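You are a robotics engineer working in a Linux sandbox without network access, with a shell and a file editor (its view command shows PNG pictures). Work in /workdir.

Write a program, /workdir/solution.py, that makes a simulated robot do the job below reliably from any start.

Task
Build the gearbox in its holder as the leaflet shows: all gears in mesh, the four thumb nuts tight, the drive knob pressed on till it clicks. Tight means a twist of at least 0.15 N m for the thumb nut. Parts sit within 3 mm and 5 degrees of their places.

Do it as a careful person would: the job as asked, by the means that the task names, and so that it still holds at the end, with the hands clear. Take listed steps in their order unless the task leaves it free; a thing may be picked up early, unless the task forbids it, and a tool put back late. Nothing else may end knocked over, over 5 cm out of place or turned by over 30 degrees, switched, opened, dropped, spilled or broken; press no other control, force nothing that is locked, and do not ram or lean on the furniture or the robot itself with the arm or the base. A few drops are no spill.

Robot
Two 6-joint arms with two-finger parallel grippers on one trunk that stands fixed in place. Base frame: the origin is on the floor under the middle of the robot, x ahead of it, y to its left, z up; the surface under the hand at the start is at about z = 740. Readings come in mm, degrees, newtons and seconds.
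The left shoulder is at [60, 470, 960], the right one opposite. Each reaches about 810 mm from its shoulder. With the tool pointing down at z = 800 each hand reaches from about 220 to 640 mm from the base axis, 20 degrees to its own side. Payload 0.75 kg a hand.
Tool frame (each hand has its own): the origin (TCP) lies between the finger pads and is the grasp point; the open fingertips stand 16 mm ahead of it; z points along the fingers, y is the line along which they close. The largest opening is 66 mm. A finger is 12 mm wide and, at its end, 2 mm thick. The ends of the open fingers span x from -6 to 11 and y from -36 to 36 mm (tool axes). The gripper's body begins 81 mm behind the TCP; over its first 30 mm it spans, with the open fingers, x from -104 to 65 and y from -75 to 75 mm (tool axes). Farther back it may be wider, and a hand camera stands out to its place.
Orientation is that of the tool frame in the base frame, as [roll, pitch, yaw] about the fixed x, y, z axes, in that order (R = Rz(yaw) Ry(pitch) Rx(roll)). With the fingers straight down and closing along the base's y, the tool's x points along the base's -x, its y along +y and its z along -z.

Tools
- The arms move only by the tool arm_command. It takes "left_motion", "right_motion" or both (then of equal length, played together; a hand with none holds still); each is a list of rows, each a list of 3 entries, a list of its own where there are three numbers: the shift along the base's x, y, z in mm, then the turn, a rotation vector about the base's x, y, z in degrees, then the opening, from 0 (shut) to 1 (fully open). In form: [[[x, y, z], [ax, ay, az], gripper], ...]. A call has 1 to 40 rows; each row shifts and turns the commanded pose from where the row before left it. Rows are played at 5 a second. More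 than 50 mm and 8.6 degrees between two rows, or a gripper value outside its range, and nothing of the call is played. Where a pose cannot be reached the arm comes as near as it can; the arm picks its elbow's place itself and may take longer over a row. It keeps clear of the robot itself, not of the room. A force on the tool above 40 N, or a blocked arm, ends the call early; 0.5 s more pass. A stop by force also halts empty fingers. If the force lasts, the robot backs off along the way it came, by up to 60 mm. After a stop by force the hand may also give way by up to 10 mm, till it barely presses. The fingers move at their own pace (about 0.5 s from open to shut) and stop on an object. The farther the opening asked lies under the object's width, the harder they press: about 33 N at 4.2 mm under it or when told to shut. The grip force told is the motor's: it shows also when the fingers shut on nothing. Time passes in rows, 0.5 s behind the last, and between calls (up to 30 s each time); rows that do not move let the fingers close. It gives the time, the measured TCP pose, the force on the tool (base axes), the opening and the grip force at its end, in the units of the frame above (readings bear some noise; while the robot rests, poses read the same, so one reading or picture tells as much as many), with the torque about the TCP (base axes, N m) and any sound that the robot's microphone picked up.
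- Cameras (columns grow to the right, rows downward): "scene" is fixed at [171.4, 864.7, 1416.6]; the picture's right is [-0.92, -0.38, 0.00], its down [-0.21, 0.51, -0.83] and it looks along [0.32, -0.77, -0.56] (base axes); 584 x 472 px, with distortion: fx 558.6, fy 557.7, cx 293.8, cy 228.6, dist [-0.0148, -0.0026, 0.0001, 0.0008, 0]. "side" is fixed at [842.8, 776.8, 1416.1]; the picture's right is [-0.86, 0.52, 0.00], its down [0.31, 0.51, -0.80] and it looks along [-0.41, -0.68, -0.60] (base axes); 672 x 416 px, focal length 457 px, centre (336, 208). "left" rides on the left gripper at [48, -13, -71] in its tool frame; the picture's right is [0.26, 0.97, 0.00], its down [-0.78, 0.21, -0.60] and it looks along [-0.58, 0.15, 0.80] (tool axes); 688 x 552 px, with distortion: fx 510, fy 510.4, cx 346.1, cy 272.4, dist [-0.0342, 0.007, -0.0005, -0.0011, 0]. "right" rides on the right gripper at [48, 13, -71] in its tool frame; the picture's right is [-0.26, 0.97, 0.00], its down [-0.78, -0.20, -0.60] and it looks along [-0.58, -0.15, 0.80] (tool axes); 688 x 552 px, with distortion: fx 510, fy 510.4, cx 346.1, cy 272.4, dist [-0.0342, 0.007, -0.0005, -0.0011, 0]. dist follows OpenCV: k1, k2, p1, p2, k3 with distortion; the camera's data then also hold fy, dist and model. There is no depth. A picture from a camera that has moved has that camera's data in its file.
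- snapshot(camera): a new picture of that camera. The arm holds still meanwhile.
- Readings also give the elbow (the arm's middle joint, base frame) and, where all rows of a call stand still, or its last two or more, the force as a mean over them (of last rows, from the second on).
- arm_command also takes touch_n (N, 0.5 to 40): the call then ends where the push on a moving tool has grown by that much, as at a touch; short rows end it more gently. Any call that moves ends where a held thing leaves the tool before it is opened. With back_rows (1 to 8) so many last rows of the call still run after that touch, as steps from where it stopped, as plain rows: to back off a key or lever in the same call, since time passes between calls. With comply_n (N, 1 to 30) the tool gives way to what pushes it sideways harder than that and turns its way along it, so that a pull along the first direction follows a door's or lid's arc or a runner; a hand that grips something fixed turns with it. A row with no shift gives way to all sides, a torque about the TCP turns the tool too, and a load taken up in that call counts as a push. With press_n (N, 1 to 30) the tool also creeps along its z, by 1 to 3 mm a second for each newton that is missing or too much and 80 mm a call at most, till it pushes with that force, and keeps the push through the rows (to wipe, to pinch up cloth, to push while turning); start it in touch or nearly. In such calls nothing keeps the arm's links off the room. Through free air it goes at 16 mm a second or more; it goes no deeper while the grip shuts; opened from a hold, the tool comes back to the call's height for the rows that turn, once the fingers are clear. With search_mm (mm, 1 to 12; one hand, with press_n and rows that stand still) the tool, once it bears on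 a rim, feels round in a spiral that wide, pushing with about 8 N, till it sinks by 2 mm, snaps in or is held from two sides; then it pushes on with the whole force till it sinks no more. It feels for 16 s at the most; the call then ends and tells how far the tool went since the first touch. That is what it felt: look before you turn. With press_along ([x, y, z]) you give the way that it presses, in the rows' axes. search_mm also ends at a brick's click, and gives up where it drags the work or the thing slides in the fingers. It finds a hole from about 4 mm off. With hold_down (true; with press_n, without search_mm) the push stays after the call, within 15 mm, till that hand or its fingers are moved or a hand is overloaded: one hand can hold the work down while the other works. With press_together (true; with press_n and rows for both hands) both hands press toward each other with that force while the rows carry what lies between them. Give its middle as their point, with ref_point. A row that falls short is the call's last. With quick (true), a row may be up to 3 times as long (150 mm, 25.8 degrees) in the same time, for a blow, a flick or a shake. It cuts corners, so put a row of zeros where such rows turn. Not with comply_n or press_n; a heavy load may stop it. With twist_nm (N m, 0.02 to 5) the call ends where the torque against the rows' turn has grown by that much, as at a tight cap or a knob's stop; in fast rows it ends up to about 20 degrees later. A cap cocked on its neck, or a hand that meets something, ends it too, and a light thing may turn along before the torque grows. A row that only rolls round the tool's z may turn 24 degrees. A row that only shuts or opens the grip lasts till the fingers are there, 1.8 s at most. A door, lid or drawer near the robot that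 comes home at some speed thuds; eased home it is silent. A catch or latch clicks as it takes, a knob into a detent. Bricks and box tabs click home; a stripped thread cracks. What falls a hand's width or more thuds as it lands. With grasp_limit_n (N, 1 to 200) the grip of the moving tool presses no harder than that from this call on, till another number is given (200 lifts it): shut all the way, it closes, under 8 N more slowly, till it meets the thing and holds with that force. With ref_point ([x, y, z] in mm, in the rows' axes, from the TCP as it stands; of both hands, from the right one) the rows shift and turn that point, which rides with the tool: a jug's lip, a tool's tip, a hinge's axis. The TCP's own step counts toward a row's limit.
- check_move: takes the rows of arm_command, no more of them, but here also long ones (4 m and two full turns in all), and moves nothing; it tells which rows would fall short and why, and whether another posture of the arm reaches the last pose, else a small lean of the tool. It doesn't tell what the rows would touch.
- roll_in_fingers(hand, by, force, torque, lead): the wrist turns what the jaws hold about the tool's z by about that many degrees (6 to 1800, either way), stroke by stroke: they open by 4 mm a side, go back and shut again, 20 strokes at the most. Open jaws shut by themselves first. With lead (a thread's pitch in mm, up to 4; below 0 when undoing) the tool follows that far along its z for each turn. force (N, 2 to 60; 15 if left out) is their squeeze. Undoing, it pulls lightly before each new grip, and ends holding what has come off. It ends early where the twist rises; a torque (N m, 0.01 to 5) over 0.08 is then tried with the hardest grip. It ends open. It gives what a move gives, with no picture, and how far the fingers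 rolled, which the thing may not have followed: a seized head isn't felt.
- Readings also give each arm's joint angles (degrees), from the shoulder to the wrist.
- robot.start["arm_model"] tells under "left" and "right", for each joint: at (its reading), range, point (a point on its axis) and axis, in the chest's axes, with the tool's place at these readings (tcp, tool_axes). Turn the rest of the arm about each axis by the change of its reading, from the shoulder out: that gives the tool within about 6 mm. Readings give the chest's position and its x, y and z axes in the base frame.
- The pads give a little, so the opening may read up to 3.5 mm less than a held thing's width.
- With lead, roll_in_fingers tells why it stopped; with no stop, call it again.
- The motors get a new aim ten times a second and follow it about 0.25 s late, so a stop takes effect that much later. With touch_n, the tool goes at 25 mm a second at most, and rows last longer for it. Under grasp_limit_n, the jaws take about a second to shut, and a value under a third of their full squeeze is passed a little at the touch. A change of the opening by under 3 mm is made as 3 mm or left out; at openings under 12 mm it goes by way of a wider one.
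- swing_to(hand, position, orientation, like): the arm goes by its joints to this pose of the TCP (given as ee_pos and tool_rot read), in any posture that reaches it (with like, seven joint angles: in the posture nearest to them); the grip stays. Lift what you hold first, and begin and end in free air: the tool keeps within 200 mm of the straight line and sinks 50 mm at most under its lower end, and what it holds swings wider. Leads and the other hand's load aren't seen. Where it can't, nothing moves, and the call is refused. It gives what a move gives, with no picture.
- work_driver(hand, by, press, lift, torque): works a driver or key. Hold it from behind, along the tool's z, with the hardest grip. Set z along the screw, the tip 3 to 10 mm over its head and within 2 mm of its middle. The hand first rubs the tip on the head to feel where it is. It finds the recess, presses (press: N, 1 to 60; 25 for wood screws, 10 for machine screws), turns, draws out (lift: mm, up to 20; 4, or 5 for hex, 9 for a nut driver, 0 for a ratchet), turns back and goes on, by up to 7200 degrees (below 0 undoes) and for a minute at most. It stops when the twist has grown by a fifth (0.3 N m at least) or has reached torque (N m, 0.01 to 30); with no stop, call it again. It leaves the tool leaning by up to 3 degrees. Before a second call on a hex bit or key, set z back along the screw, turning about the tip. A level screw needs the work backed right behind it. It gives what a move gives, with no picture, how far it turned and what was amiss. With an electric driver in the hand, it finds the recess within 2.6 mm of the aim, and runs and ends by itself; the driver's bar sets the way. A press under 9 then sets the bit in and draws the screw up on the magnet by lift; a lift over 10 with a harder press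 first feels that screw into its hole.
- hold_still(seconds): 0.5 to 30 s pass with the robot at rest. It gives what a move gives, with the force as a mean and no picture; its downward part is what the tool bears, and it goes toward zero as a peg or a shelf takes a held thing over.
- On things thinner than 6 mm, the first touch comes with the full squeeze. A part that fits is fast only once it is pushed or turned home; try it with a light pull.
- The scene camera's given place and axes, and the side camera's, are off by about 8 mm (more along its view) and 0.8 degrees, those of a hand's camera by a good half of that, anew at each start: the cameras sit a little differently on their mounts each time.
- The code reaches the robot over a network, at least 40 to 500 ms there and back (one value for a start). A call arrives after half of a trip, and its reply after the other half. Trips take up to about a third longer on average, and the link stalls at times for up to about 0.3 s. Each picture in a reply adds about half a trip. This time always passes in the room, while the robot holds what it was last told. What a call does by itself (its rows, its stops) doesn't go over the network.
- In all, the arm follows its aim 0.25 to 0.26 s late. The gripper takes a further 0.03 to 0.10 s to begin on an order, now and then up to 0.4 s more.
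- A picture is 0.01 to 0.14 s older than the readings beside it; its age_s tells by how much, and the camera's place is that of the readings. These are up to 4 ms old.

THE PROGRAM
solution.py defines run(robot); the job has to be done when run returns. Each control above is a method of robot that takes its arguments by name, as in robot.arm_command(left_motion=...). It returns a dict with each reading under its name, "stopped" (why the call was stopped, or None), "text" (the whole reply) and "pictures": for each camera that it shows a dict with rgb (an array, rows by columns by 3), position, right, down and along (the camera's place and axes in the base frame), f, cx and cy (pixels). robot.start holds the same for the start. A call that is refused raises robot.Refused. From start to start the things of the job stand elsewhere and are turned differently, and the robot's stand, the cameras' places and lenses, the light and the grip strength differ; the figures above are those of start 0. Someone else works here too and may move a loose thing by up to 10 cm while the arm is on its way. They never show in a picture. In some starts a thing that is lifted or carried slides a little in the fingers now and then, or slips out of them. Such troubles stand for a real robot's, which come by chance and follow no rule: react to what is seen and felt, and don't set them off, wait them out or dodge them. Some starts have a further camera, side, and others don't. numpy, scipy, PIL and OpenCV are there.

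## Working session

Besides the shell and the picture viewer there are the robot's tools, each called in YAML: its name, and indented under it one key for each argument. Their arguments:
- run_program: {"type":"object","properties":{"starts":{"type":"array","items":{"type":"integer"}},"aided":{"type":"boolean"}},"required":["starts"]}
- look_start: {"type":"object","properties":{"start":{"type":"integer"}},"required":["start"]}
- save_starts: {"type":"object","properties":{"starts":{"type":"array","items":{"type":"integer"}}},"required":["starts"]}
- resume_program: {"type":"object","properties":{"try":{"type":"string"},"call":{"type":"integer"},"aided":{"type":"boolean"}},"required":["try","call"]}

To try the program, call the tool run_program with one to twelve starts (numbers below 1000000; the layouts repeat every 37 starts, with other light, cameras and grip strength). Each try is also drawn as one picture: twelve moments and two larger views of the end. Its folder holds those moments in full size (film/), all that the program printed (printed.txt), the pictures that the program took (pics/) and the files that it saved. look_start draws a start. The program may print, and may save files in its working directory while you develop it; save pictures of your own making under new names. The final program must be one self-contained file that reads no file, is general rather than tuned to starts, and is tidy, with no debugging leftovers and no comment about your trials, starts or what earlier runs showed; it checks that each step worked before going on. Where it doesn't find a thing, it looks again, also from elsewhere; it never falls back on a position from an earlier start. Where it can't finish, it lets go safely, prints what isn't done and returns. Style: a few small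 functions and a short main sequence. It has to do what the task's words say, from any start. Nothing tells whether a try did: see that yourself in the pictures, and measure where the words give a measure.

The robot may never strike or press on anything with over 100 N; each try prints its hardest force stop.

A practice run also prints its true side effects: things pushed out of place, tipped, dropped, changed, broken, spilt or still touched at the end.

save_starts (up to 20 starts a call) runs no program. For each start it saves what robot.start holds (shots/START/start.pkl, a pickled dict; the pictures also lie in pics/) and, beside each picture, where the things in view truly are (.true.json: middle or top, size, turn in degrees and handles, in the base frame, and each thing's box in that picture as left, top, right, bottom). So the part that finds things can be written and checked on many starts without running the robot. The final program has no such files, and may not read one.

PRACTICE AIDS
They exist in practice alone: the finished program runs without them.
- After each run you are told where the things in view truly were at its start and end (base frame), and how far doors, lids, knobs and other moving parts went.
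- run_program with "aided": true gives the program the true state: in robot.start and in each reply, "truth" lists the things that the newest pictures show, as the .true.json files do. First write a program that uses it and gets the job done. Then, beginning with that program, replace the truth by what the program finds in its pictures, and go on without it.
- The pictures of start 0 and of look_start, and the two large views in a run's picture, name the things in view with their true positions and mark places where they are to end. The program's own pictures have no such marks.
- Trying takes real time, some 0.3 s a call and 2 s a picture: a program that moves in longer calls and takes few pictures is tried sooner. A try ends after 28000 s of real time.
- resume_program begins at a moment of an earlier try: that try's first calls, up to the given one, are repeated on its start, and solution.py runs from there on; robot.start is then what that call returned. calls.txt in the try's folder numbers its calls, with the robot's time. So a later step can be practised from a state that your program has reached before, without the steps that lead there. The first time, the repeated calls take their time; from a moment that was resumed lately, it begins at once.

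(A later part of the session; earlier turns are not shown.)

```bash
cd /workdir/dev; ls -la; wc -l *.py; cat build.sh; cat vis.py
```

```text
total 117944
drwxr-xr-x 2 agent agent     4096 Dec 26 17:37 .
drwxr-xr-x 8 agent agent     4096 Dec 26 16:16 ..
-rw-r--r-- 1 agent agent    10520 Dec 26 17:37 arm.py
-rw-r--r-- 1 agent agent   158522 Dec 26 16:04 base.pkl
-rwxr-xr-x 1 agent agent      220 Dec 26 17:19 build.sh
-rw-r--r-- 1 agent agent     1769 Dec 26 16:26 c1.py
-rw-r--r-- 1 agent agent    13671 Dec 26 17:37 cell.py
-rw-r--r-- 1 agent agent     1512 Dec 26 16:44 col.py
-rw-r--r-- 1 agent agent     2003 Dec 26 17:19 devlog.py
-rw-r--r-- 1 agent agent     1419 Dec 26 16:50 exp10.py
-rw-r--r-- 1 agent agent     2010 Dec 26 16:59 exp11.py
-rw-r--r-- 1 agent agent     1592 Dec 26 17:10 exp12.py
-rw-r--r-- 1 agent agent      358 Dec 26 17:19 exp13.py
-rw-r--r-- 1 agent agent      114 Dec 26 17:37 exp14.py
-rw-r--r-- 1 agent agent     1642 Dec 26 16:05 exp4.py
-rw-r--r-- 1 agent agent      944 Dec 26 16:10 exp5.py
-rw-r--r-- 1 agent agent     1533 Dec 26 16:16 exp6.py
-rw-r--r-- 1 agent agent     1223 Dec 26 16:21 exp7.py
-rw-r--r-- 1 agent agent     1400 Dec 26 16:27 exp8.py
-rw-r--r-- 1 agent agent     1124 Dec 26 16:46 exp9.py
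-rw-r--r-- 1 agent agent      637 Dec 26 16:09 f1.py
-rw-r--r-- 1 agent agent      616 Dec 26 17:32 f10.py
-rw-r--r-- 1 agent agent      974 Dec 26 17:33 f11.py
-rw-r--r-- 1 agent agent      482 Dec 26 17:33 f12.py
-rw-r--r-- 1 agent agent     1104 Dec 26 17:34 f13.py
-rw-r--r-- 1 agent agent      477 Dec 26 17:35 f14.py
-rw-r--r-- 1 agent agent      258 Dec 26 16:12 f2.py
-rw-r--r-- 1 agent agent      383 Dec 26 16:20 f3.py
-rw-r--r-- 1 agent agent      497 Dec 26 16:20 f4.py
-rw-r--r-- 1 agent agent      417 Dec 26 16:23 f5.py
-rw-r--r-- 1 agent agent      301 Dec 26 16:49 f6.py
-rw-r--r-- 1 agent agent      458 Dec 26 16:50 f7.py
-rw-r--r-- 1 agent agent      683 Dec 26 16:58 f8.py
-rw-r--r-- 1 agent agent      767 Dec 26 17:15 f9.py
-rw-r--r-- 1 agent agent     1504 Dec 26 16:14 fg.py
-rw-r--r-- 1 agent agent     1930 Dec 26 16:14 fg2.py
-rw-r--r-- 1 agent agent  3058941 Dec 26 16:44 fit_bal.pkl
-rw-r--r-- 1 agent agent  9394428 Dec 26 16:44 fit_gea.pkl
-rw-r--r-- 1 agent agent 20820926 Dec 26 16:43 fit_mid.pkl
-rw-r--r-- 1 agent agent 19907110 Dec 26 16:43 fit_out.pkl
-rw-r--r-- 1 agent agent  4702811 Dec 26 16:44 fit_pla.pkl
-rw-r--r-- 1 agent agent 54040873 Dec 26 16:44 fit_rin.pkl
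-rw-r--r-- 1 agent agent  4889574 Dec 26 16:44 fit_sun.pkl
-rw-r--r-- 1 agent agent  3420799 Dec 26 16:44 fit_thu.pkl
-rw-r--r-- 1 agent agent     1205 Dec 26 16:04 g1.py
-rw-r--r-- 1 agent agent     1014 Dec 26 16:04 g2.py
-rw-r--r-- 1 agent agent     9372 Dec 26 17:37 job.py
-rw-r--r-- 1 agent agent      274 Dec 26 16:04 k1.py
-rw-r--r-- 1 agent agent     1662 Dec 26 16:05 k2.py
-rw-r--r-- 1 agent agent    50889 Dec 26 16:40 k3.pkl
-rw-r--r-- 1 agent agent      883 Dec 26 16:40 k3.py
-rw-r--r-- 1 agent agent     1813 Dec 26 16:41 k4.py
-rw-r--r-- 1 agent agent     1020 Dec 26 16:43 k5.pkl
-rw-r--r-- 1 agent agent     1493 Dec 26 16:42 k5.py
-rw-r--r-- 1 agent agent      966 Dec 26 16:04 kin.py
-rw-r--r-- 1 agent agent     4740 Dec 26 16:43 m1.py
-rw-r--r-- 1 agent agent     1182 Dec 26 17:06 m2.py
-rw-r--r-- 1 agent agent      970 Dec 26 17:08 p1.py
-rw-r--r-- 1 agent agent      556 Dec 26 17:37 p2.py
-rw-r--r-- 1 agent agent     7832 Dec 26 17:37 parts.py
-rw-r--r-- 1 agent agent     3859 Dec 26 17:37 plan.py
-rw-r--r-- 1 agent agent      730 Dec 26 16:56 s1.py
-rw-r--r-- 1 agent agent      485 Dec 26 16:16 t1.py
-rw-r--r-- 1 agent agent     4222 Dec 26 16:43 tools.py
-rw-r--r-- 1 agent agent      299 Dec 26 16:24 v1.py
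-rw-r--r-- 1 agent agent      106 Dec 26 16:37 v2.py
-rw-r--r-- 1 agent agent      399 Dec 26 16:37 v3.py
-rw-r--r-- 1 agent agent      383 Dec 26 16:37 v4.py
-rw-r--r-- 1 agent agent      642 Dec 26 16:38 v5.py
-rw-r--r-- 1 agent agent      181 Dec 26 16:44 v6.py
-rw-r--r-- 1 agent agent      401 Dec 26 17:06 v7.py
-rw-r--r-- 1 agent agent      570 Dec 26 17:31 v8.py
-rw-r--r-- 1 agent agent    11782 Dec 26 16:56 vis.py
   217 arm.py
    34 c1.py
   258 cell.py
    29 col.py
    40 devlog.py
    29 exp10.py
    33 exp11.py
    25 exp12.py
     8 exp13.py
     5 exp14.py
    29 exp4.py
    20 exp5.py
    30 exp6.py
    22 exp7.py
    24 exp8.py
    20 exp9.py
    14 f1.py
    14 f10.py
    18 f11.py
    10 f12.py
    20 f13.py
    10 f14.py
     5 f2.py
     7 f3.py
     9 f4.py
    12 f5.py
     9 f6.py
     8 f7.py
    12 f8.py
    17 f9.py
    28 fg.py
    34 fg2.py
    23 g1.py
    17 g2.py
   226 job.py
     5 k1.py
    35 k2.py
    19 k3.py
    23 k4.py
    25 k5.py
    23 kin.py
    74 m1.py
    21 m2.py
    18 p1.py
    14 p2.py
   208 parts.py
    75 plan.py
    14 s1.py
     7 t1.py
    65 tools.py
     4 v1.py
     3 v2.py
     9 v3.py
     8 v4.py
    15 v5.py
     5 v6.py
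    10 v7.py
    14 v8.py
   259 vis.py
  2269 total
#!/bin/bash
cd /workdir/dev; cat vis.py arm.py parts.py cell.py plan.py job.py devlog.py "$@" | grep -v -E '^from (vis|arm|parts|cell|job|plan|tools|devlog) import' > ../solution.py; python3 -m py_compile ../solution.py
import cv2
import numpy as np
from scipy.spatial import ConvexHull
from scipy.spatial.transform import Rotation


def frame(pos=(0, 0, 0), rot=None):
    T = np.eye(4)
    T[:3, 3] = pos
    if rot is not None:
        T[:3, :3] = rot
    return T


def turn(x=0.0, y=0.0, z=0.0):
    return frame(rot=Rotation.from_rotvec([x, y, z], degrees=True).as_matrix())


def shift(x=0.0, y=0.0, z=0.0):
    return frame((x, y, z))


def inv(T):
    return frame(-T[:3, :3].T @ T[:3, 3], T[:3, :3].T)


def apply(T, P):
    return np.asarray(P, float) @ T[:3, :3].T + T[:3, 3]


def twist(T):
    return np.r_[T[:3, 3], Rotation.from_matrix(T[:3, :3]).as_rotvec(degrees=True)]


def untwist(v):
    return shift(*v[:3]) @ turn(*v[3:])


def yaw_of(T):
    return np.degrees(np.arctan2(T[1, 0] - T[0, 1], T[0, 0] + T[1, 1]))


def tilt_of(T):
    return np.degrees(np.arccos(np.clip(T[2, 2], -1, 1)))


def upright(T):
    return shift(*T[:3, 3]) @ turn(z=yaw_of(T))


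def wrap(angle, period=360):
    return (angle + period / 2) % period - period / 2


class Shape:
    """Edges that a part shows, and the solids that hide what lies behind it."""

    def __init__(self):
        self.points, self.tangents = np.zeros((0, 3)), np.zeros((0, 3))
        self.walls, self.tubes, self.hulls = np.zeros((0, 4)), [], []

    def edge(self, P, T):
        self.points, self.tangents = np.r_[self.points, P], np.r_[self.tangents, T]

    def circle(self, r, z, x=0.0, y=0.0, n=40):
        a = np.arange(n) * 2 * np.pi / n
        self.edge(np.c_[x + r * np.cos(a), y + r * np.sin(a), np.full(n, z)], np.c_[-np.sin(a), np.cos(a), 0 * a])

    def line(self, p, q, n):
        p, q = np.array(p, float), np.array(q, float)
        self.edge(p + np.outer((np.arange(n) + 0.5) / n, q - p), np.tile((q - p) / np.linalg.norm(q - p), (n, 1)))

    def wall(self, r, z0, z1, x=0.0, y=0.0, n=6):
        z = z0 + (np.arange(n) + 0.5) / n * (z1 - z0)
        self.walls = np.r_[self.walls, np.c_[np.full(n, x), np.full(n, y), z, np.full(n, r)]]

    def tube(self, r, z0, z1, x=0.0, y=0.0, bore=0.0):
        self.tubes.append((x, y, r, bore, z0, z1))

    def drum(self, r, z0, z1, x=0.0, y=0.0, bore=0.0, n=32):
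        self.circle(r, z1, x, y, n)
        self.circle(r, z0, x, y, n)
        self.wall(r, z0, z1, x, y, n // 6)
        self.tube(r, z0, z1, x, y, bore)
        if bore:
            self.circle(bore, z1, x, y, n * 2 // 3)

    def pin(self, z0, z1, x=0.0, y=0.0):
        """A steel pin with a chamfered top."""
        self.drum(3.9, z0, z1 - 1.4, x, y, n=12)
        self.wall(3.9, z0, z1 - 1.4, x, y, 8)
        self.circle(2.65, z1, x, y, 12)
        self.tube(2.65, z1 - 1.6, z1, x, y)

    def gear(self, height):
        """Twelve teeth with pointed ends, one of them along x."""
        self.tube(9.5, 0, height)
        lo, hi = 1.4, height - 1.4
        for k in range(12):
            T = turn(z=30 * k)
            self.hull(apply(T, [(r, s * w, z) for r, w in ((9, 1.6), (11.8, 1.6), (13.6, 0.55)) for s in (-1, 1) for z in (lo, hi)]))
            for s in (-1, 1):
                self.line(*apply(T, [(13.6, 0.55 * s, lo), (13.6, 0.55 * s, hi)]), 3)
                self.line(*apply(T, [(10, 0.95 * s, height), (12, 0.95 * s, height)]), 2)
                for z in (lo, hi):
                    self.line(*apply(T, [(11.8, 1.6 * s, z), (13.6, 0.55 * s, z)]), 1)
                    self.line(*apply(T, [(10, 1.6 * s, z), (11.8, 1.6 * s, z)]), 1)

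    def hull(self, corners):
        self.hulls.append(np.unique(ConvexHull(corners).equations.round(6), axis=0))

    def box(self, hx, hy, z0, z1, x=0.0, y=0.0):
        self.hull([(x + i * hx, y + j * hy, z) for i in (-1, 1) for j in (-1, 1) for z in (z0, z1)])

    def samples(self, eye):
        """Points and tangents of all edges, with the outlines of round walls as seen from the eye."""
        d = eye[:2] - self.walls[:, :2]
        a, b = np.arctan2(d[:, 1], d[:, 0]), np.arccos(np.minimum(self.walls[:, 3] / np.hypot(*d.T), 1))
        sides = [self.walls[:, :3] + self.walls[:, 3:] * np.c_[np.cos(c), np.sin(c), 0 * c] for c in (a + b, a - b)]
        return np.vstack([self.points] + sides), np.r_[self.tangents, np.tile([0, 0, 1.0], (2 * len(d), 1))]

    def hides(self, P, eye):
        """Which points lie behind this shape's solids; all in the shape's own frame."""
        D = eye - P
        span = np.linalg.norm(D, axis=1)
        D = D / span[:, None] + 1e-9
        hidden = np.zeros(len(P), bool)
        for x, y, r, bore, z0, z1 in self.tubes:
            t = (np.array([[z0 + 0.05], [z1 - 0.05]]) - P[:, 2]) / D[:, 2]
            lo, hi = np.maximum(t.min(0), 0), np.minimum(t.max(0), span)
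            a, off = (D[:, :2] ** 2).sum(1), P[:, :2] - (x, y)
            mid = -(off * D[:, :2]).sum(1) / a
            miss = (off ** 2).sum(1) - mid ** 2 * a
            inside = []
            for radius in (r - 0.05, bore + 0.05):
                half = np.sqrt(np.maximum(radius ** 2 - miss, 0) / a)
                inside.append(np.maximum(np.minimum(hi, mid + half) - np.maximum(lo, mid - half), 0))
            hidden |= inside[0] - inside[1] > 0.2
        for planes in self.hulls:
            rate, gap = D @ planes[:, :3].T, P @ planes[:, :3].T + planes[:, 3] + 0.05
            t = -gap / rate
            lo = np.maximum(np.where(rate < 0, t, -1e9).max(1), 0)
            hidden |= np.minimum(np.where(rate > 0, t, 1e9).min(1), span) - lo > 0.2
        return hidden


class Picture:
    """One camera picture; poses handed to it are in the camera's frame."""

    def __init__(self, data):
        self.rgb = np.ascontiguousarray(data['rgb'])
        self.focal = np.array([data['f'], data.get('fy', data['f'])])
        self.centre = np.array([data['cx'], data['cy']])
        self.dist = np.array(data.get('dist', np.zeros(5)), float)
        self.size = np.array(self.rgb.shape[1::-1])
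        self.smooth = cv2.GaussianBlur(self.rgb.astype(np.float32), (0, 0), 0.7)
        self._slopes = None

    def project(self, P):
        x, y = (P[:, :2] / np.maximum(P[:, 2:], 1.0)).T
        k1, k2, p1, p2, _ = self.dist
        r2 = np.minimum(x * x + y * y, 2.0)
        k = 1 + k1 * r2 + k2 * r2 * r2
        return self.centre + self.focal * np.c_[x * k + 2 * p1 * x * y + p2 * (r2 + 2 * x * x),
                                                y * k + 2 * p2 * x * y + p1 * (r2 + 2 * y * y)]

    def rays(self, uv):
        K = np.array([[self.focal[0], 0, self.centre[0]], [0, self.focal[1], self.centre[1]], [0, 0, 1]])
        flat = cv2.undistortPoints(np.array(uv, float).reshape(-1, 1, 2), K, self.dist).reshape(-1, 2)
        return np.c_[flat, np.ones(len(flat))]

    def colours(self, uv):
        uv = uv.astype(np.float32)
        flat = uv.reshape(len(uv), -1, 2)
        out = cv2.remap(self.smooth, flat[..., 0], flat[..., 1], cv2.INTER_LINEAR, borderMode=cv2.BORDER_REPLICATE)
        return out.reshape(uv.shape[:-1] + (3,))

    def outline(self, shape, T, others=()):
        """Index, point, pixel and picture normal of each edge sample that is in plain view."""
        eye = inv(T)[:3, 3]
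        P, tangent = shape.samples(eye)
        C = apply(T, P)
        uv = self.project(C)
        along = self.project(apply(T, P + 0.1 * tangent)) - uv
        length = np.linalg.norm(along, axis=1)
        seen = (C[:, 2] > 20) & (uv > 4).all(1) & (uv < self.size - 5).all(1) & (length * C[:, 2] > 10)
        seen[seen] = ~shape.hides(P[seen], eye)
        for other, U in others:
            seen[seen] = ~other.hides(apply(inv(U), C[seen]), inv(U)[:3, 3])
        return np.flatnonzero(seen), P[seen], uv[seen], along[seen, ::-1] * (1, -1) / length[seen, None]

    def find_edges(self, uv, normal, reach):
        """Offset along each normal to the likeliest colour step, and that step's strength."""
        s = np.arange(-np.ceil(reach) - 1, np.ceil(reach) + 1.1, 0.5)
        line = uv[:, None] + s[:, None] * normal[:, None]
        side = normal[:, None, ::-1] * (1, -1)
        profile = sum(self.colours(line + k * side) for k in (-1.2, 0, 1.2)) / 3
        step = np.linalg.norm(profile[:, 2:] - profile[:, :-2], axis=2)
        light = np.sqrt(profile[:, 2:-2].mean(2) + 25) / 10
        peak = (step[:, 1:-1] >= step[:, 2:]) & (step[:, 1:-1] > step[:, :-2])
        merit = peak * np.sqrt(step[:, 1:-1] / light) * np.exp(-0.5 * (s[2:-2] / (0.7 * reach)) ** 2)
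        best, rows = merit.argmax(1), np.arange(len(uv))
        a, b, c = (step[rows, best + k] for k in range(3))
        offset = s[best + 2] + 0.25 * (a - c) / np.minimum(a - 2 * b + c, -1e-6)
        found = merit[rows, best] > 0
        return offset * found, b * found / light[rows, best]

    def slopes(self):
        """Half-size maps of how strongly the colour changes in each of eight directions."""
        if self._slopes is None:
            small = np.sqrt(cv2.pyrDown(self.smooth) + 10)
            gx, gy = (cv2.Sobel(small, cv2.CV_32F, *d, scale=0.125) for d in ((1, 0), (0, 1)))
            maps = [np.linalg.norm(gx * np.cos(a) + gy * np.sin(a), axis=2) for a in np.arange(8) * np.pi / 8]
            sharp = [np.minimum(np.maximum(maps[i] - maps[(i + 4) % 8], 0), 0.7) for i in range(8)]
            self._slopes = [cv2.GaussianBlur(cv2.dilate(m, np.ones((3, 3))), (0, 0), 1.0).astype(np.float32) for m in sharp]
        return self._slopes

    def search(self, shape, guesses, reach, others=()):
        """The guesses, each swung about the camera to where its outline matches best; best first."""
        k = int(reach // 2) + 1
        maps = [np.pad(m, k) for m in self.slopes()]
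        found = []
        for T in guesses:
            _, P, uv, normal = self.outline(shape, T, others)
            if len(uv) < 12:
                continue
            pick = slice(None, None, 1 + len(uv) // 250)
            bins = np.round(np.arctan2(normal[pick, 1], normal[pick, 0]) * 8 / np.pi).astype(int) % 8
            score = sum(maps[b][v:v + 2 * k + 1, u:u + 2 * k + 1] for b, (u, v) in zip(bins, (uv[pick] / 2).round().astype(int)))
            move = 2.0 * (np.array(np.unravel_index(score.argmax(), score.shape))[::-1] - k)
            a, b = (r / np.linalg.norm(r) for r in self.rays([uv.mean(0), uv.mean(0) + move]))
            found.append((score.max() / len(bins), turn(*np.degrees(np.cross(a, b))) @ T))
        return sorted(found, key=lambda f: -f[0])

    def fit(self, shape, T, spread, others=(), reaches=(6, 4, 3, 2, 2), prior=None):
        """Pose whose edges lie on the picture's, held near the prior by spread (mm, degrees, shape's axes).

        Also gives the share of the visible edge that was matched, and the pose's information matrix."""
        prior = T if prior is None else prior
        hold = np.diag(1 / np.square(np.array(spread, float)))
        share, info = 0.0, hold
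        for reach in reaches:
            _, P, uv, normal = self.outline(shape, T, others)
            if len(P) < 12:
                return T, 0.0, hold
            offset, strength = self.find_edges(uv, normal, reach)
            goal = uv + offset[:, None] * normal
            trust = np.clip((strength - 1.5) / 5, 0, 1)
            for _ in range(3):
                C = apply(T, P)
                miss = ((goal - self.project(C)) * normal).sum(1)
                g = normal * self.focal / C[:, 2:]
                g = np.c_[g, -(g * C[:, :2]).sum(1) / C[:, 2]] @ T[:3, :3]
                J = np.c_[g, np.radians(np.cross(P, g))]
                w = trust / (1 + (miss / (0.2 * reach + 0.1)) ** 2)
                info = J.T @ (J * w[:, None]) + hold
                T = T @ untwist(np.linalg.solve(info, J.T @ (w * miss) + hold @ twist(inv(T) @ prior)))
            share = float(np.mean((np.abs(miss) < 1.0) & (strength > 2.5)))
        return T, share, info
```

```bash
cd /workdir/dev; cat arm.py parts.py
```

```text
from vis import *

JOINT_AXES = (2, 1, 1, 0, 1, 0)
JOINT_LIMITS = np.array([[-170, -100, 5, -100, 10, -165], [170, 68, 172, 100, 120, 165]])
SLIDING = np.array([0.17, 1.1, 0.4, 0.1, 0.12, 0.15])
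STICKING = np.array([0.3, 1.35, 0.7, 0.6, 0.55, 0.45])


def links(q):
    """Frames of the six joints and of the tool, from the shoulder."""
    frames, T = [], np.eye(4)
    for axis, angle, (x, z) in zip(JOINT_AXES, np.radians(q - (0, 0, 90, 0, 0, 0)),
                                   ((0, 0), (0, 0), (59.55, 300), (200, 0), (100, 0), (105, 0))):
        step, i, j = shift(x, 0, z), (axis + 1) % 3, (axis + 2) % 3
        step[i, i] = step[j, j] = np.cos(angle)
        step[j, i], step[i, j] = np.sin(angle), -np.sin(angle)
        T = T @ step
        frames.append(T)
    return frames + [T @ np.array([[0, 0, 1, 95.0], [0, 1, 0, 0], [-1, 0, 0, 0], [0, 0, 0, 1]])]


def jacobian(q, point=(0, 0, 0)):
    """Shift (mm) of a point of the tool and its turn (degrees), in base axes, for each degree of each joint."""
    frames = links(q)
    axes = np.array([T[:3, a] for T, a in zip(frames, JOINT_AXES)])
    arms = apply(frames[-1], point) - [T[:3, 3] for T in frames[:6]]
    return np.c_[np.radians(np.cross(axes, arms)), axes].T


def solve_joints(T):
    """Joint angles for a tool pose given from the shoulder, and how far the wrist is stretched (mm)."""
    wrist = T[:3, 3] - 200 * T[:3, 2]
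    upper, far = np.hypot(59.55, 300), np.linalg.norm(wrist)
    at_shoulder = np.arccos(np.clip((upper ** 2 + far ** 2 - 300 ** 2) / (2 * upper * far), -1, 1))
    at_elbow = np.arccos(np.clip((far ** 2 - upper ** 2 - 300 ** 2) / (2 * upper * 300), -1, 1))
    kink = np.arctan2(59.55, 300)
    waist, shoulder = np.arctan2(wrist[1], wrist[0]), np.arccos(wrist[2] / far) - at_shoulder - kink
    c, s = np.cos(waist), np.sin(waist)
    cp, sp = np.sin(shoulder + at_elbow + kink), -np.cos(shoulder + at_elbow + kink)
    R = np.array([[c * cp, s * cp, -sp], [-s, c, 0], [c * sp, s * sp, cp]]) @ T[:3, :3]
    return np.degrees([waist, shoulder, at_elbow + kink, np.arctan2(R[1, 2], -R[2, 2]),
                       np.arccos(np.clip(R[0, 2], -1, 1)), np.arctan2(R[0, 1], -R[0, 0])]), far


def gap(A, B):
    """Shift and turn, in base axes, that take pose A to pose B."""
    return np.r_[B[:3, 3] - A[:3, 3], twist(frame(rot=B[:3, :3] @ A[:3, :3].T))[3:]]


def leaning(heading, lean):
    """Tool orientation with the fingers down, tipped by lean toward the heading; they close level."""
    return turn(z=heading) @ turn(y=180 - lean)


def heading_of(T):
    return yaw_of(T @ turn(y=-180))


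def camera_pose(data):
    U, _, V = np.linalg.svd(np.array([data['right'], data['down'], data['along']]).T)
    return frame(data['position'], U @ V)


class Arm:
    """One arm. Poses are true ones: the arm's build errors and its friction are made up for here."""

    def __init__(self, robot, name):
        self.robot, self.name = robot, name
        start = robot.start
        self.shoulder = np.add(start['chest position'], start['arm_model'][name]['point'][1])
        self.signs = np.array([-1, 1, 1, -1, 1, -1]) if name == 'left' else np.ones(6)
        self.given_mount = untwist(np.array([48.1, -12.8, -70.8, -31.14, -23.97, 72.44]) if name == 'left' else
                                   np.array([48.1, 12.8, -70.8, -25.67, -33.36, 100.79]))
        self.set_errors(np.zeros(17))
        self.read(start)
        self.aim, self.opening = self.q.copy(), 66.0

    def set_errors(self, errors):
        """Errors of the six joint zeros, of the camera's mount (six) and of the arm's foot (five)."""
        self.errors, self.zeros = errors, errors[:6]
        self.mount = self.given_mount @ untwist(errors[6:12])
        self.foot = shift(*self.shoulder) @ untwist(np.r_[errors[12:], 0])

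    def motor_pose(self, q):
        return shift(*self.shoulder) @ links(q)[-1]

    def pose_at(self, q):
        return self.foot @ links(q + self.zeros)[-1]

    @property
    def pose(self):
        return self.pose_at(self.q)

    def joints_for(self, T):
        return solve_joints(inv(self.foot) @ T)[0] - self.zeros

    def stretch(self, T):
        """How far the wrist is from the shoulder for this pose; endless where a joint cannot do it."""
        q, far = solve_joints(inv(self.foot) @ T)
        q = q - self.zeros
        return far if (q > JOINT_LIMITS[0]).all() and (q < JOINT_LIMITS[1]).all() else np.inf

    def bearing(self, point):
        return np.degrees(np.arctan2(point[1] - self.shoulder[1], point[0] - self.shoulder[0]))

    def match_joints(self, q, T, weight):
        """Joint angles near these that give the pose, which is the finer reading."""
        J, W = jacobian(q), np.square([1, 1, 1, weight, weight, weight])
        return q + np.linalg.solve(J.T @ (J * W[:, None]) + np.eye(6), J.T @ (W * gap(self.motor_pose(q), T)))

    def read(self, reply):
        told = frame(reply[self.name + '_ee_pos'],
                     Rotation.from_euler('xyz', reply[self.name + '_tool_rot'], degrees=True).as_matrix())
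        self.q = self.match_joints(np.array(reply[self.name + '_joint angles'])[[0, 1, 3, 4, 5, 6]] * self.signs, told, 1)
        self.width = reply[self.name + '_width']
        self.reply = reply

    def look(self):
        data = self.robot.snapshot(camera=self.name)['pictures'][self.name]
        told = frame(self.motor_pose(self.q)[:3, 3], (camera_pose(data) @ inv(self.given_mount))[:3, :3])
        self.q = self.match_joints(self.q, told, 10)
        return data

    def play(self, aims, opening=None, **options):
        """Send joint aims as rows of the arm's command."""
        if opening is not None:
            self.opening = opening
        rows, T = [], self.motor_pose(self.aim)
        for aim in aims:
            U = self.motor_pose(aim)
            step = gap(T, U)
            n = int(max(np.linalg.norm(step[:3]) / 49, np.linalg.norm(step[3:]) / 8.5)) + 1
            rows += n * [[(step[:3] / n).tolist(), (step[3:] / n).tolist(), float(np.clip(self.opening / 66, 0, 1))]]
            T = U
        for k in range(0, len(rows), 40):
            self.read(self.robot.arm_command(**{self.name + '_motion': rows[k:k + 40]}, **options))
            if self.reply['stopped']:
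                self.aim = self.q.copy()
                return False
        self.aim = aims[-1]
        return True

    def swing(self, T):
        """How far the tool's heading is turned from the way in which the arm points."""
        return wrap(heading_of(T) - self.bearing(T[:3, 3]))

    def path(self, A, B, speed):
        """Poses from A to B, swinging about the shoulder, a row apart and easing in and out."""
        ends = []
        for T in (A, B):
            bearing = self.bearing(T[:3, 3])
            place = apply(turn(z=-bearing), T[:3, 3] - self.shoulder)
            ends.append(np.r_[bearing, place, self.swing(T), twist(turn(y=-180) @ turn(z=-heading_of(T)) @ T)[3:]])
        whole, step = gap(A, B), ends[1] - ends[0]
        n = int(max(np.linalg.norm(whole[:3]) / speed, np.linalg.norm(whole[3:]) / 6, abs(step[4]) / 7)) + 2
        t = np.arange(1, n + 1) / n
        return [shift(*self.shoulder) @ turn(z=v[0]) @ shift(*v[1:4]) @ leaning(v[4], 0) @ turn(*v[5:])
                for v in ends[0] + np.outer(t - 0.4 * np.sin(2 * np.pi * t) / (2 * np.pi), step)]

    def follow(self, goals, rest=1, free=True, **options):
        """Go through joint goals, leading each joint by its friction."""
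        aims, last, lead = [], self.q, np.clip(self.aim - self.q, -SLIDING, SLIDING)
        for goal in goals:
            moved = np.abs(goal - last) > 0.03
            lead = np.where(moved, np.sign(goal - last) * SLIDING, lead)
            last = np.where(moved, goal, last)
            aims.append(goal + lead)
        start = self.q
        done = self.play(aims + rest * aims[-1:], **options)
        if done and free:
            seen = self.aim - self.q
            slid = np.clip((np.abs(self.q - start) - 0.5) / 4, 0, 0.7) * (np.sign(self.q - start) == np.sign(lead))
            self.aim = self.q + np.clip(seen + slid * (lead - seen), -STICKING, STICKING)
        return done

    def move(self, *poses, speed=35, **options):
        goals, T = [], self.pose
        for pose in poses:
            goals += [self.joints_for(U) for U in self.path(T, pose, speed)]
            T = pose
        return self.follow(goals, **options)

    def grip(self, opening):
        """Move the fingers alone, with the joints left at ease where they stand."""
        self.play([self.q], opening)
        return self.play([self.aim])

    def line_up(self, T, point, lever, within):
        """Nudge the joints till a swing of the shoulder alone would bring the tool's point to its place at T.

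        The lever (mm) is how far from that point a wrong yaw tells."""
        for tries in range(6):
            J, step = jacobian(self.q + self.zeros, point), self.joints_for(T) - self.q
            miss = np.r_[apply(T, point) - apply(self.pose, point), gap(self.pose, T)[3:]]
            left = miss - J[:, 1] * miss[2] / J[2, 1]
            amiss = np.hypot(*left[:2]) + lever * abs(np.radians(left[5]))
            say('   line', (turn(z=-self.q[0])[:3, :3] @ left[:3])[:2], left[3:], 'h %.1f' % -miss[2], self.aim - self.q)  # dev
            if amiss < within + 0.06 * tries or tries == 5:
                return amiss
            step[3:] *= np.abs(step[3:]) > (0.8, 0.8, 0.8 if lever < 20 else 9)
            if lever * abs(np.radians(left[5])) > 0.3:
                step[5] = 0
                free = [0, 1, 2, 5]
                step[free] = np.linalg.solve(J[np.ix_([0, 1, 2, 5], free)], (miss - J[:, 3:5] @ step[3:5])[[0, 1, 2, 5]])
            else:
                step[:3] = np.linalg.solve(J[:3, :3], miss[:3] - J[:3, 3:] @ step[3:])
            step[:3] *= np.abs(step[:3]) > (0.02, np.inf, 0.04)
            lead, way = self.aim - self.q, np.sign(step)
            held = np.clip(lead, -SLIDING * (9, 0.8, 9, 9, 9, 9), SLIDING * (9, 0.8, 9, 9, 9, 9))
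            self.play(2 * [self.q + step + np.where(way == 0, held, way * np.maximum(way * lead, 0.85 * SLIDING))])

    def dip(self, depth):
        """Lower the tool by its shoulder alone, so that the other joints keep their places."""
        aim = self.aim.copy()
        step = -depth / jacobian(self.q + self.zeros)[2, 1]
        aim[1] = self.q[1] + step + np.sign(step) * SLIDING[1]
        return self.play([aim - (0, step / 2, 0, 0, 0, 0), aim, aim])
from arm import *

TABLE, PLATE = 740.0, 754.2
STUDS = 35.355 * np.array([(1, 1), (-1, 1), (-1, -1), (1, -1)])
STUD_TOP = 84.2
PAD = np.array([3.2, 0, 13])
PINS = 24 * np.array([(1, 0), (-0.5, 0.866), (-0.5, -0.866)])


def holder_shape():
    """The base plate with its studs in the holder, from the middle of the plate's top."""
    m = Shape()
    for s in (-1, 1):
        m.line((50.1 * s, -45, 0), (50.1 * s, 45, 0), 30)
        m.line((-45, 50.1 * s, 0), (45, 50.1 * s, 0), 30)
        m.line((64.9 * s, -68, -10), (64.9 * s, 68, -10), 20)
        m.line((-58, 74.9 * s, -10), (58, 74.9 * s, -10), 20)
    for x, y in STUDS:
        m.wall(2.9, 2, STUD_TOP - 4, x, y, 20)
        m.tube(2.9, 0, STUD_TOP - 3, x, y)
        m.circle(1.9, STUD_TOP, x, y, 12)
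        m.circle(2.9, 0, x, y, 12)
        m.circle(3.95, -9.55, 57.07 * np.sign(x), 67.08 * np.sign(y), 12)
    m.circle(12.3, 0)
    m.box(50.1, 50.1, -10, 0)
    m.box(64.9, 74.9, -13, -10)
    return m


def finger_corners(width, side):
    """Corners of one finger in the tool's frame."""
    levels = ((16.3, -1, 8.4, -0.1, 1.5), (-18, -23.4, 14.7, 3.5, 17.3), (-35, -30, 18, 5.2, 26), (-75, -32, 25, 5.2, 28))
    return np.array([(x, side * (width / 2 + y), z) for z, *span in levels for x in span[:2] for y in span[2:]])


def fingers_shape(width):
    m = Shape()
    for side in (-1, 1):
        m.hull(finger_corners(width, side))
    return m


def skin(corners):
    """Points about 5 mm apart on the faces of a solid, given as four corners for each of its levels."""
    rings = np.array(corners, float).reshape(-1, 4, 3)[:, [0, 1, 3, 2]]
    faces = [rings[0]] + [(a[k - 1], a[k], b[k], b[k - 1]) for a, b in zip(rings, rings[1:]) for k in range(4)]
    points = []
    for a, b, c, d in faces:
        for u in np.linspace(0, 1, int(np.linalg.norm(c - d) / 5) + 2):
            points.append(np.linspace(a + u * (b - a), d + u * (c - d), int(np.linalg.norm(d - a) / 5) + 2))
    return np.vstack(points)


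FINGER_SKIN = skin(finger_corners(0, 1))
BODY_SKIN = np.vstack([skin([(x, y, z) for z in levels for x in (x0, x1) for y in (-half, half)]) for x0, x1, half, *levels in
                       ((-40, 35, 77, -84, -110), (38, 66, 27, -66, -92), (-104, -40, 30, -81, -100), (-30, 35, 35, -110, -190))])


def hand_skin(*openings):
    return np.vstack([BODY_SKIN] + [(FINGER_SKIN + (0, w / 2, 0)) * (1, side, 1) for w in openings for side in (-1, 1)])


def clearance(points, posts):
    """How near the points come to upright cylinders (x, y, radius, top)."""
    posts = posts[(posts[:, :2] + posts[:, 2:3] + 20 > points[:, :2].min(0)).all(1) &
                  (posts[:, :2] - posts[:, 2:3] - 20 < points[:, :2].max(0)).all(1)]
    points = points[points[:, 2] < posts[:, 3].max(initial=0) + 20]
    side = np.hypot(points[:, :1] - posts[:, 0], points[:, 1:2] - posts[:, 1]) - posts[:, 2]
    return np.maximum(side, points[:, 2:] - posts[:, 3]).min(initial=20)


def carrier_shape(disc, planets=0):
    """A carrier's disc and pins, with so many planets on them."""
    m = Shape()
    m.drum(28.9, disc - 7.1, disc, n=60)
    for x, y in PINS[planets:]:
        m.pin(disc, disc + 19.55, x, y)
    for x, y in PINS[:planets]:
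        m.drum(7.47, disc + 12.1, disc + 21.1, x, y, 4.12)
        m.tube(13, disc, disc + 12, x, y)
    return m


def output_shape():
    m = carrier_shape(26.15)
    m.drum(12, 0, 9)
    m.tube(15, 9, 19)
    return m


def middle_shape():
    m = carrier_shape(28.8)
    m.gear(12.5)
    m.tube(7, 12.5, 21.7)
    return m


def planet_shape():
    m = Shape()
    m.gear(12.1)
    m.drum(7.47, 12.1, 21.1, bore=4.12)
    return m


def sun_shape():
    m = Shape()
    m.gear(12.9)
    m.drum(6.9, 12.9, 22.7)
    m.pin(22.7, 52.5)
    return m


def housing_shape(height, bore):
    m = Shape()
    m.drum(44, 0, height, n=80)
    m.tubes[0] = (0, 0, 44, bore, 0, height)
    for x, y in STUDS:
        m.drum(6.97, 0, height, x, y, 3.29, 24)
    return m


def ring_shape():
    m = housing_shape(29.5, 38.7)
    m.circle(38.7, 0, n=60)
    for k in range(36):
        for s in (-1, 1):
            m.line(*apply(turn(z=10 * k), [(35, 0.62 * s, 29.5), (38.5, 1.7 * s, 29.5)]), 2)
    return m


def cover_shape():
    m = housing_shape(15.8, 0)
    m.drum(15.95, 15.8, 25.8, bore=11.95, n=40)
    m.circle(5.9, 19.2, n=20)
    return m


def bearing_shape():
    m = Shape()
    m.drum(10.97, 0, 7, bore=4.34)
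    m.circle(9.41, 7)
    m.circle(6.03, 7, n=24)
    return m


def nut_shape():
    m = Shape()
    m.drum(11.03, 5.1, 14.6, bore=3.23, n=40)
    m.drum(8.2, 0, 5.1, n=24)
    return m


def knob_shape():
    m = Shape()
    m.drum(24.05, 7.8, 19.8, n=60)
    m.tube(10, 0, 7.8)
    return m


class Part:
    """One kind of part, upright, from the middle of its foot.

    colour: limits of hue, saturation and brightness (the table's is 1). period: the turn after which it looks
    the same, 0 if round. posts: upright cylinders (x, y, radius, top) that hold it, the first being its body.
    grip: the width between the pads, and the height of the fingertips."""

    def __init__(self, name, count, shape, colour, period, posts, grip, foot=TABLE):
        self.name, self.count, self.shape, self.colour, self.period, self.foot = name, count, shape, colour, period, foot
        self.posts, (self.width, self.tips) = np.array(posts, float), grip
        self.radius, self.height = (np.hypot(*self.posts[:, :2].T) + self.posts[:, 2]).max(), self.posts[:, 3].max()

    def yaws(self, step):
        return np.arange(0, self.period or 1, step)

    def copies(self):
        """The turns that leave the part as it is."""
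        return [turn(z=a) for a in np.arange(0, 360, self.period or 10)]

    def grips(self, lean):
        """Poses of the tool, from the part, in which it can be gripped at this lean."""
        lowest = 3.3 * np.cos(np.radians(lean)) + 5.2 * np.sin(np.radians(lean))
        tool = shift(z=self.tips + lowest) @ leaning(0, lean) @ shift(*-PAD)
        if self is RING:
            return [turn(z=a) @ shift(39.3) @ turn(z=b) @ tool for a in (-15, -5, 5, 15) for b in (-90, 90)]
        if self in (OUTPUT, MIDDLE):
            return [shift(*PINS[0]) @ turn(z=180 + a) @ tool for a in range(-70, 71, 10)]
        return [turn(z=a) @ tool for a in self.yaws(10)]

    def posts_at(self, T):
        tops = apply(T, np.c_[self.posts[:, :2], self.posts[:, 3]])
        return np.c_[tops[:, :2], self.posts[:, 2], tops[:, 2]]


HOLDER = holder_shape()
ORANGE = (14, 29, 0.63, 1, 0.5, 9)
OUTPUT = Part('output carrier', 1, output_shape(), ORANGE, 120, [(0, 0, 29, 26.2)] + [(x, y, 3.9, 45.7) for x, y in PINS], (7.8, 33))
MIDDLE = Part('middle carrier', 1, middle_shape(), (208, 236, 0.5, 1, 0.3, 9), 120,
              [(0, 0, 29, 28.8)] + [(x, y, 3.9, 48.4) for x, y in PINS], (7.8, 35.5))
RING = Part('ring gear', 2, ring_shape(), (-30, 330, 0, 0.27, 0.36, 1.3), 90,
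            [(0, 0, 44, 29.5)] + [(x, y, 7, 29.5) for x, y in STUDS], (9.4, 19))
PLANET = Part('planet gear', 6, planet_shape(), (41, 60, 0.7, 1, 0.3, 9), 30, [(0, 0, 7.5, 21.1), (0, 0, 13.6, 12.1)], (15, 13.6))
SUN = Part('sun gear', 1, sun_shape(), (-15, 13, 0.62, 1, 0.2, 9), 30, [(0, 0, 3.9, 52.5), (0, 0, 7, 22.7), (0, 0, 13.6, 13)], (7.8, 30))
COVER = Part('cover', 1, cover_shape(), (155, 195, 0.45, 1, 0.15, 9), 90,
             [(0, 0, 16, 25.8), (0, 0, 44, 15.8)] + [(x, y, 7, 15.8) for x, y in STUDS], (31.9, 17.3))
BEARING = Part('ball bearing', 1, bearing_shape(), (208, 240, 0.33, 1, 0.3, 9), 0, [(0, 0, 11, 7)], (22, 2), TABLE + 16)
NUT = Part('thumb nut', 4, nut_shape(), (-30, 330, 0, 0.5, 0, 0.5), 0, [(0, 0, 11, 14.6)], (22, 5))
KNOB = Part('drive knob', 1, knob_shape(), ORANGE, 0, [(0, 0, 24.3, 19.8)], (48.3, 9))
PARTS = (OUTPUT, MIDDLE, RING, PLANET, SUN, COVER, BEARING, NUT, KNOB)
```

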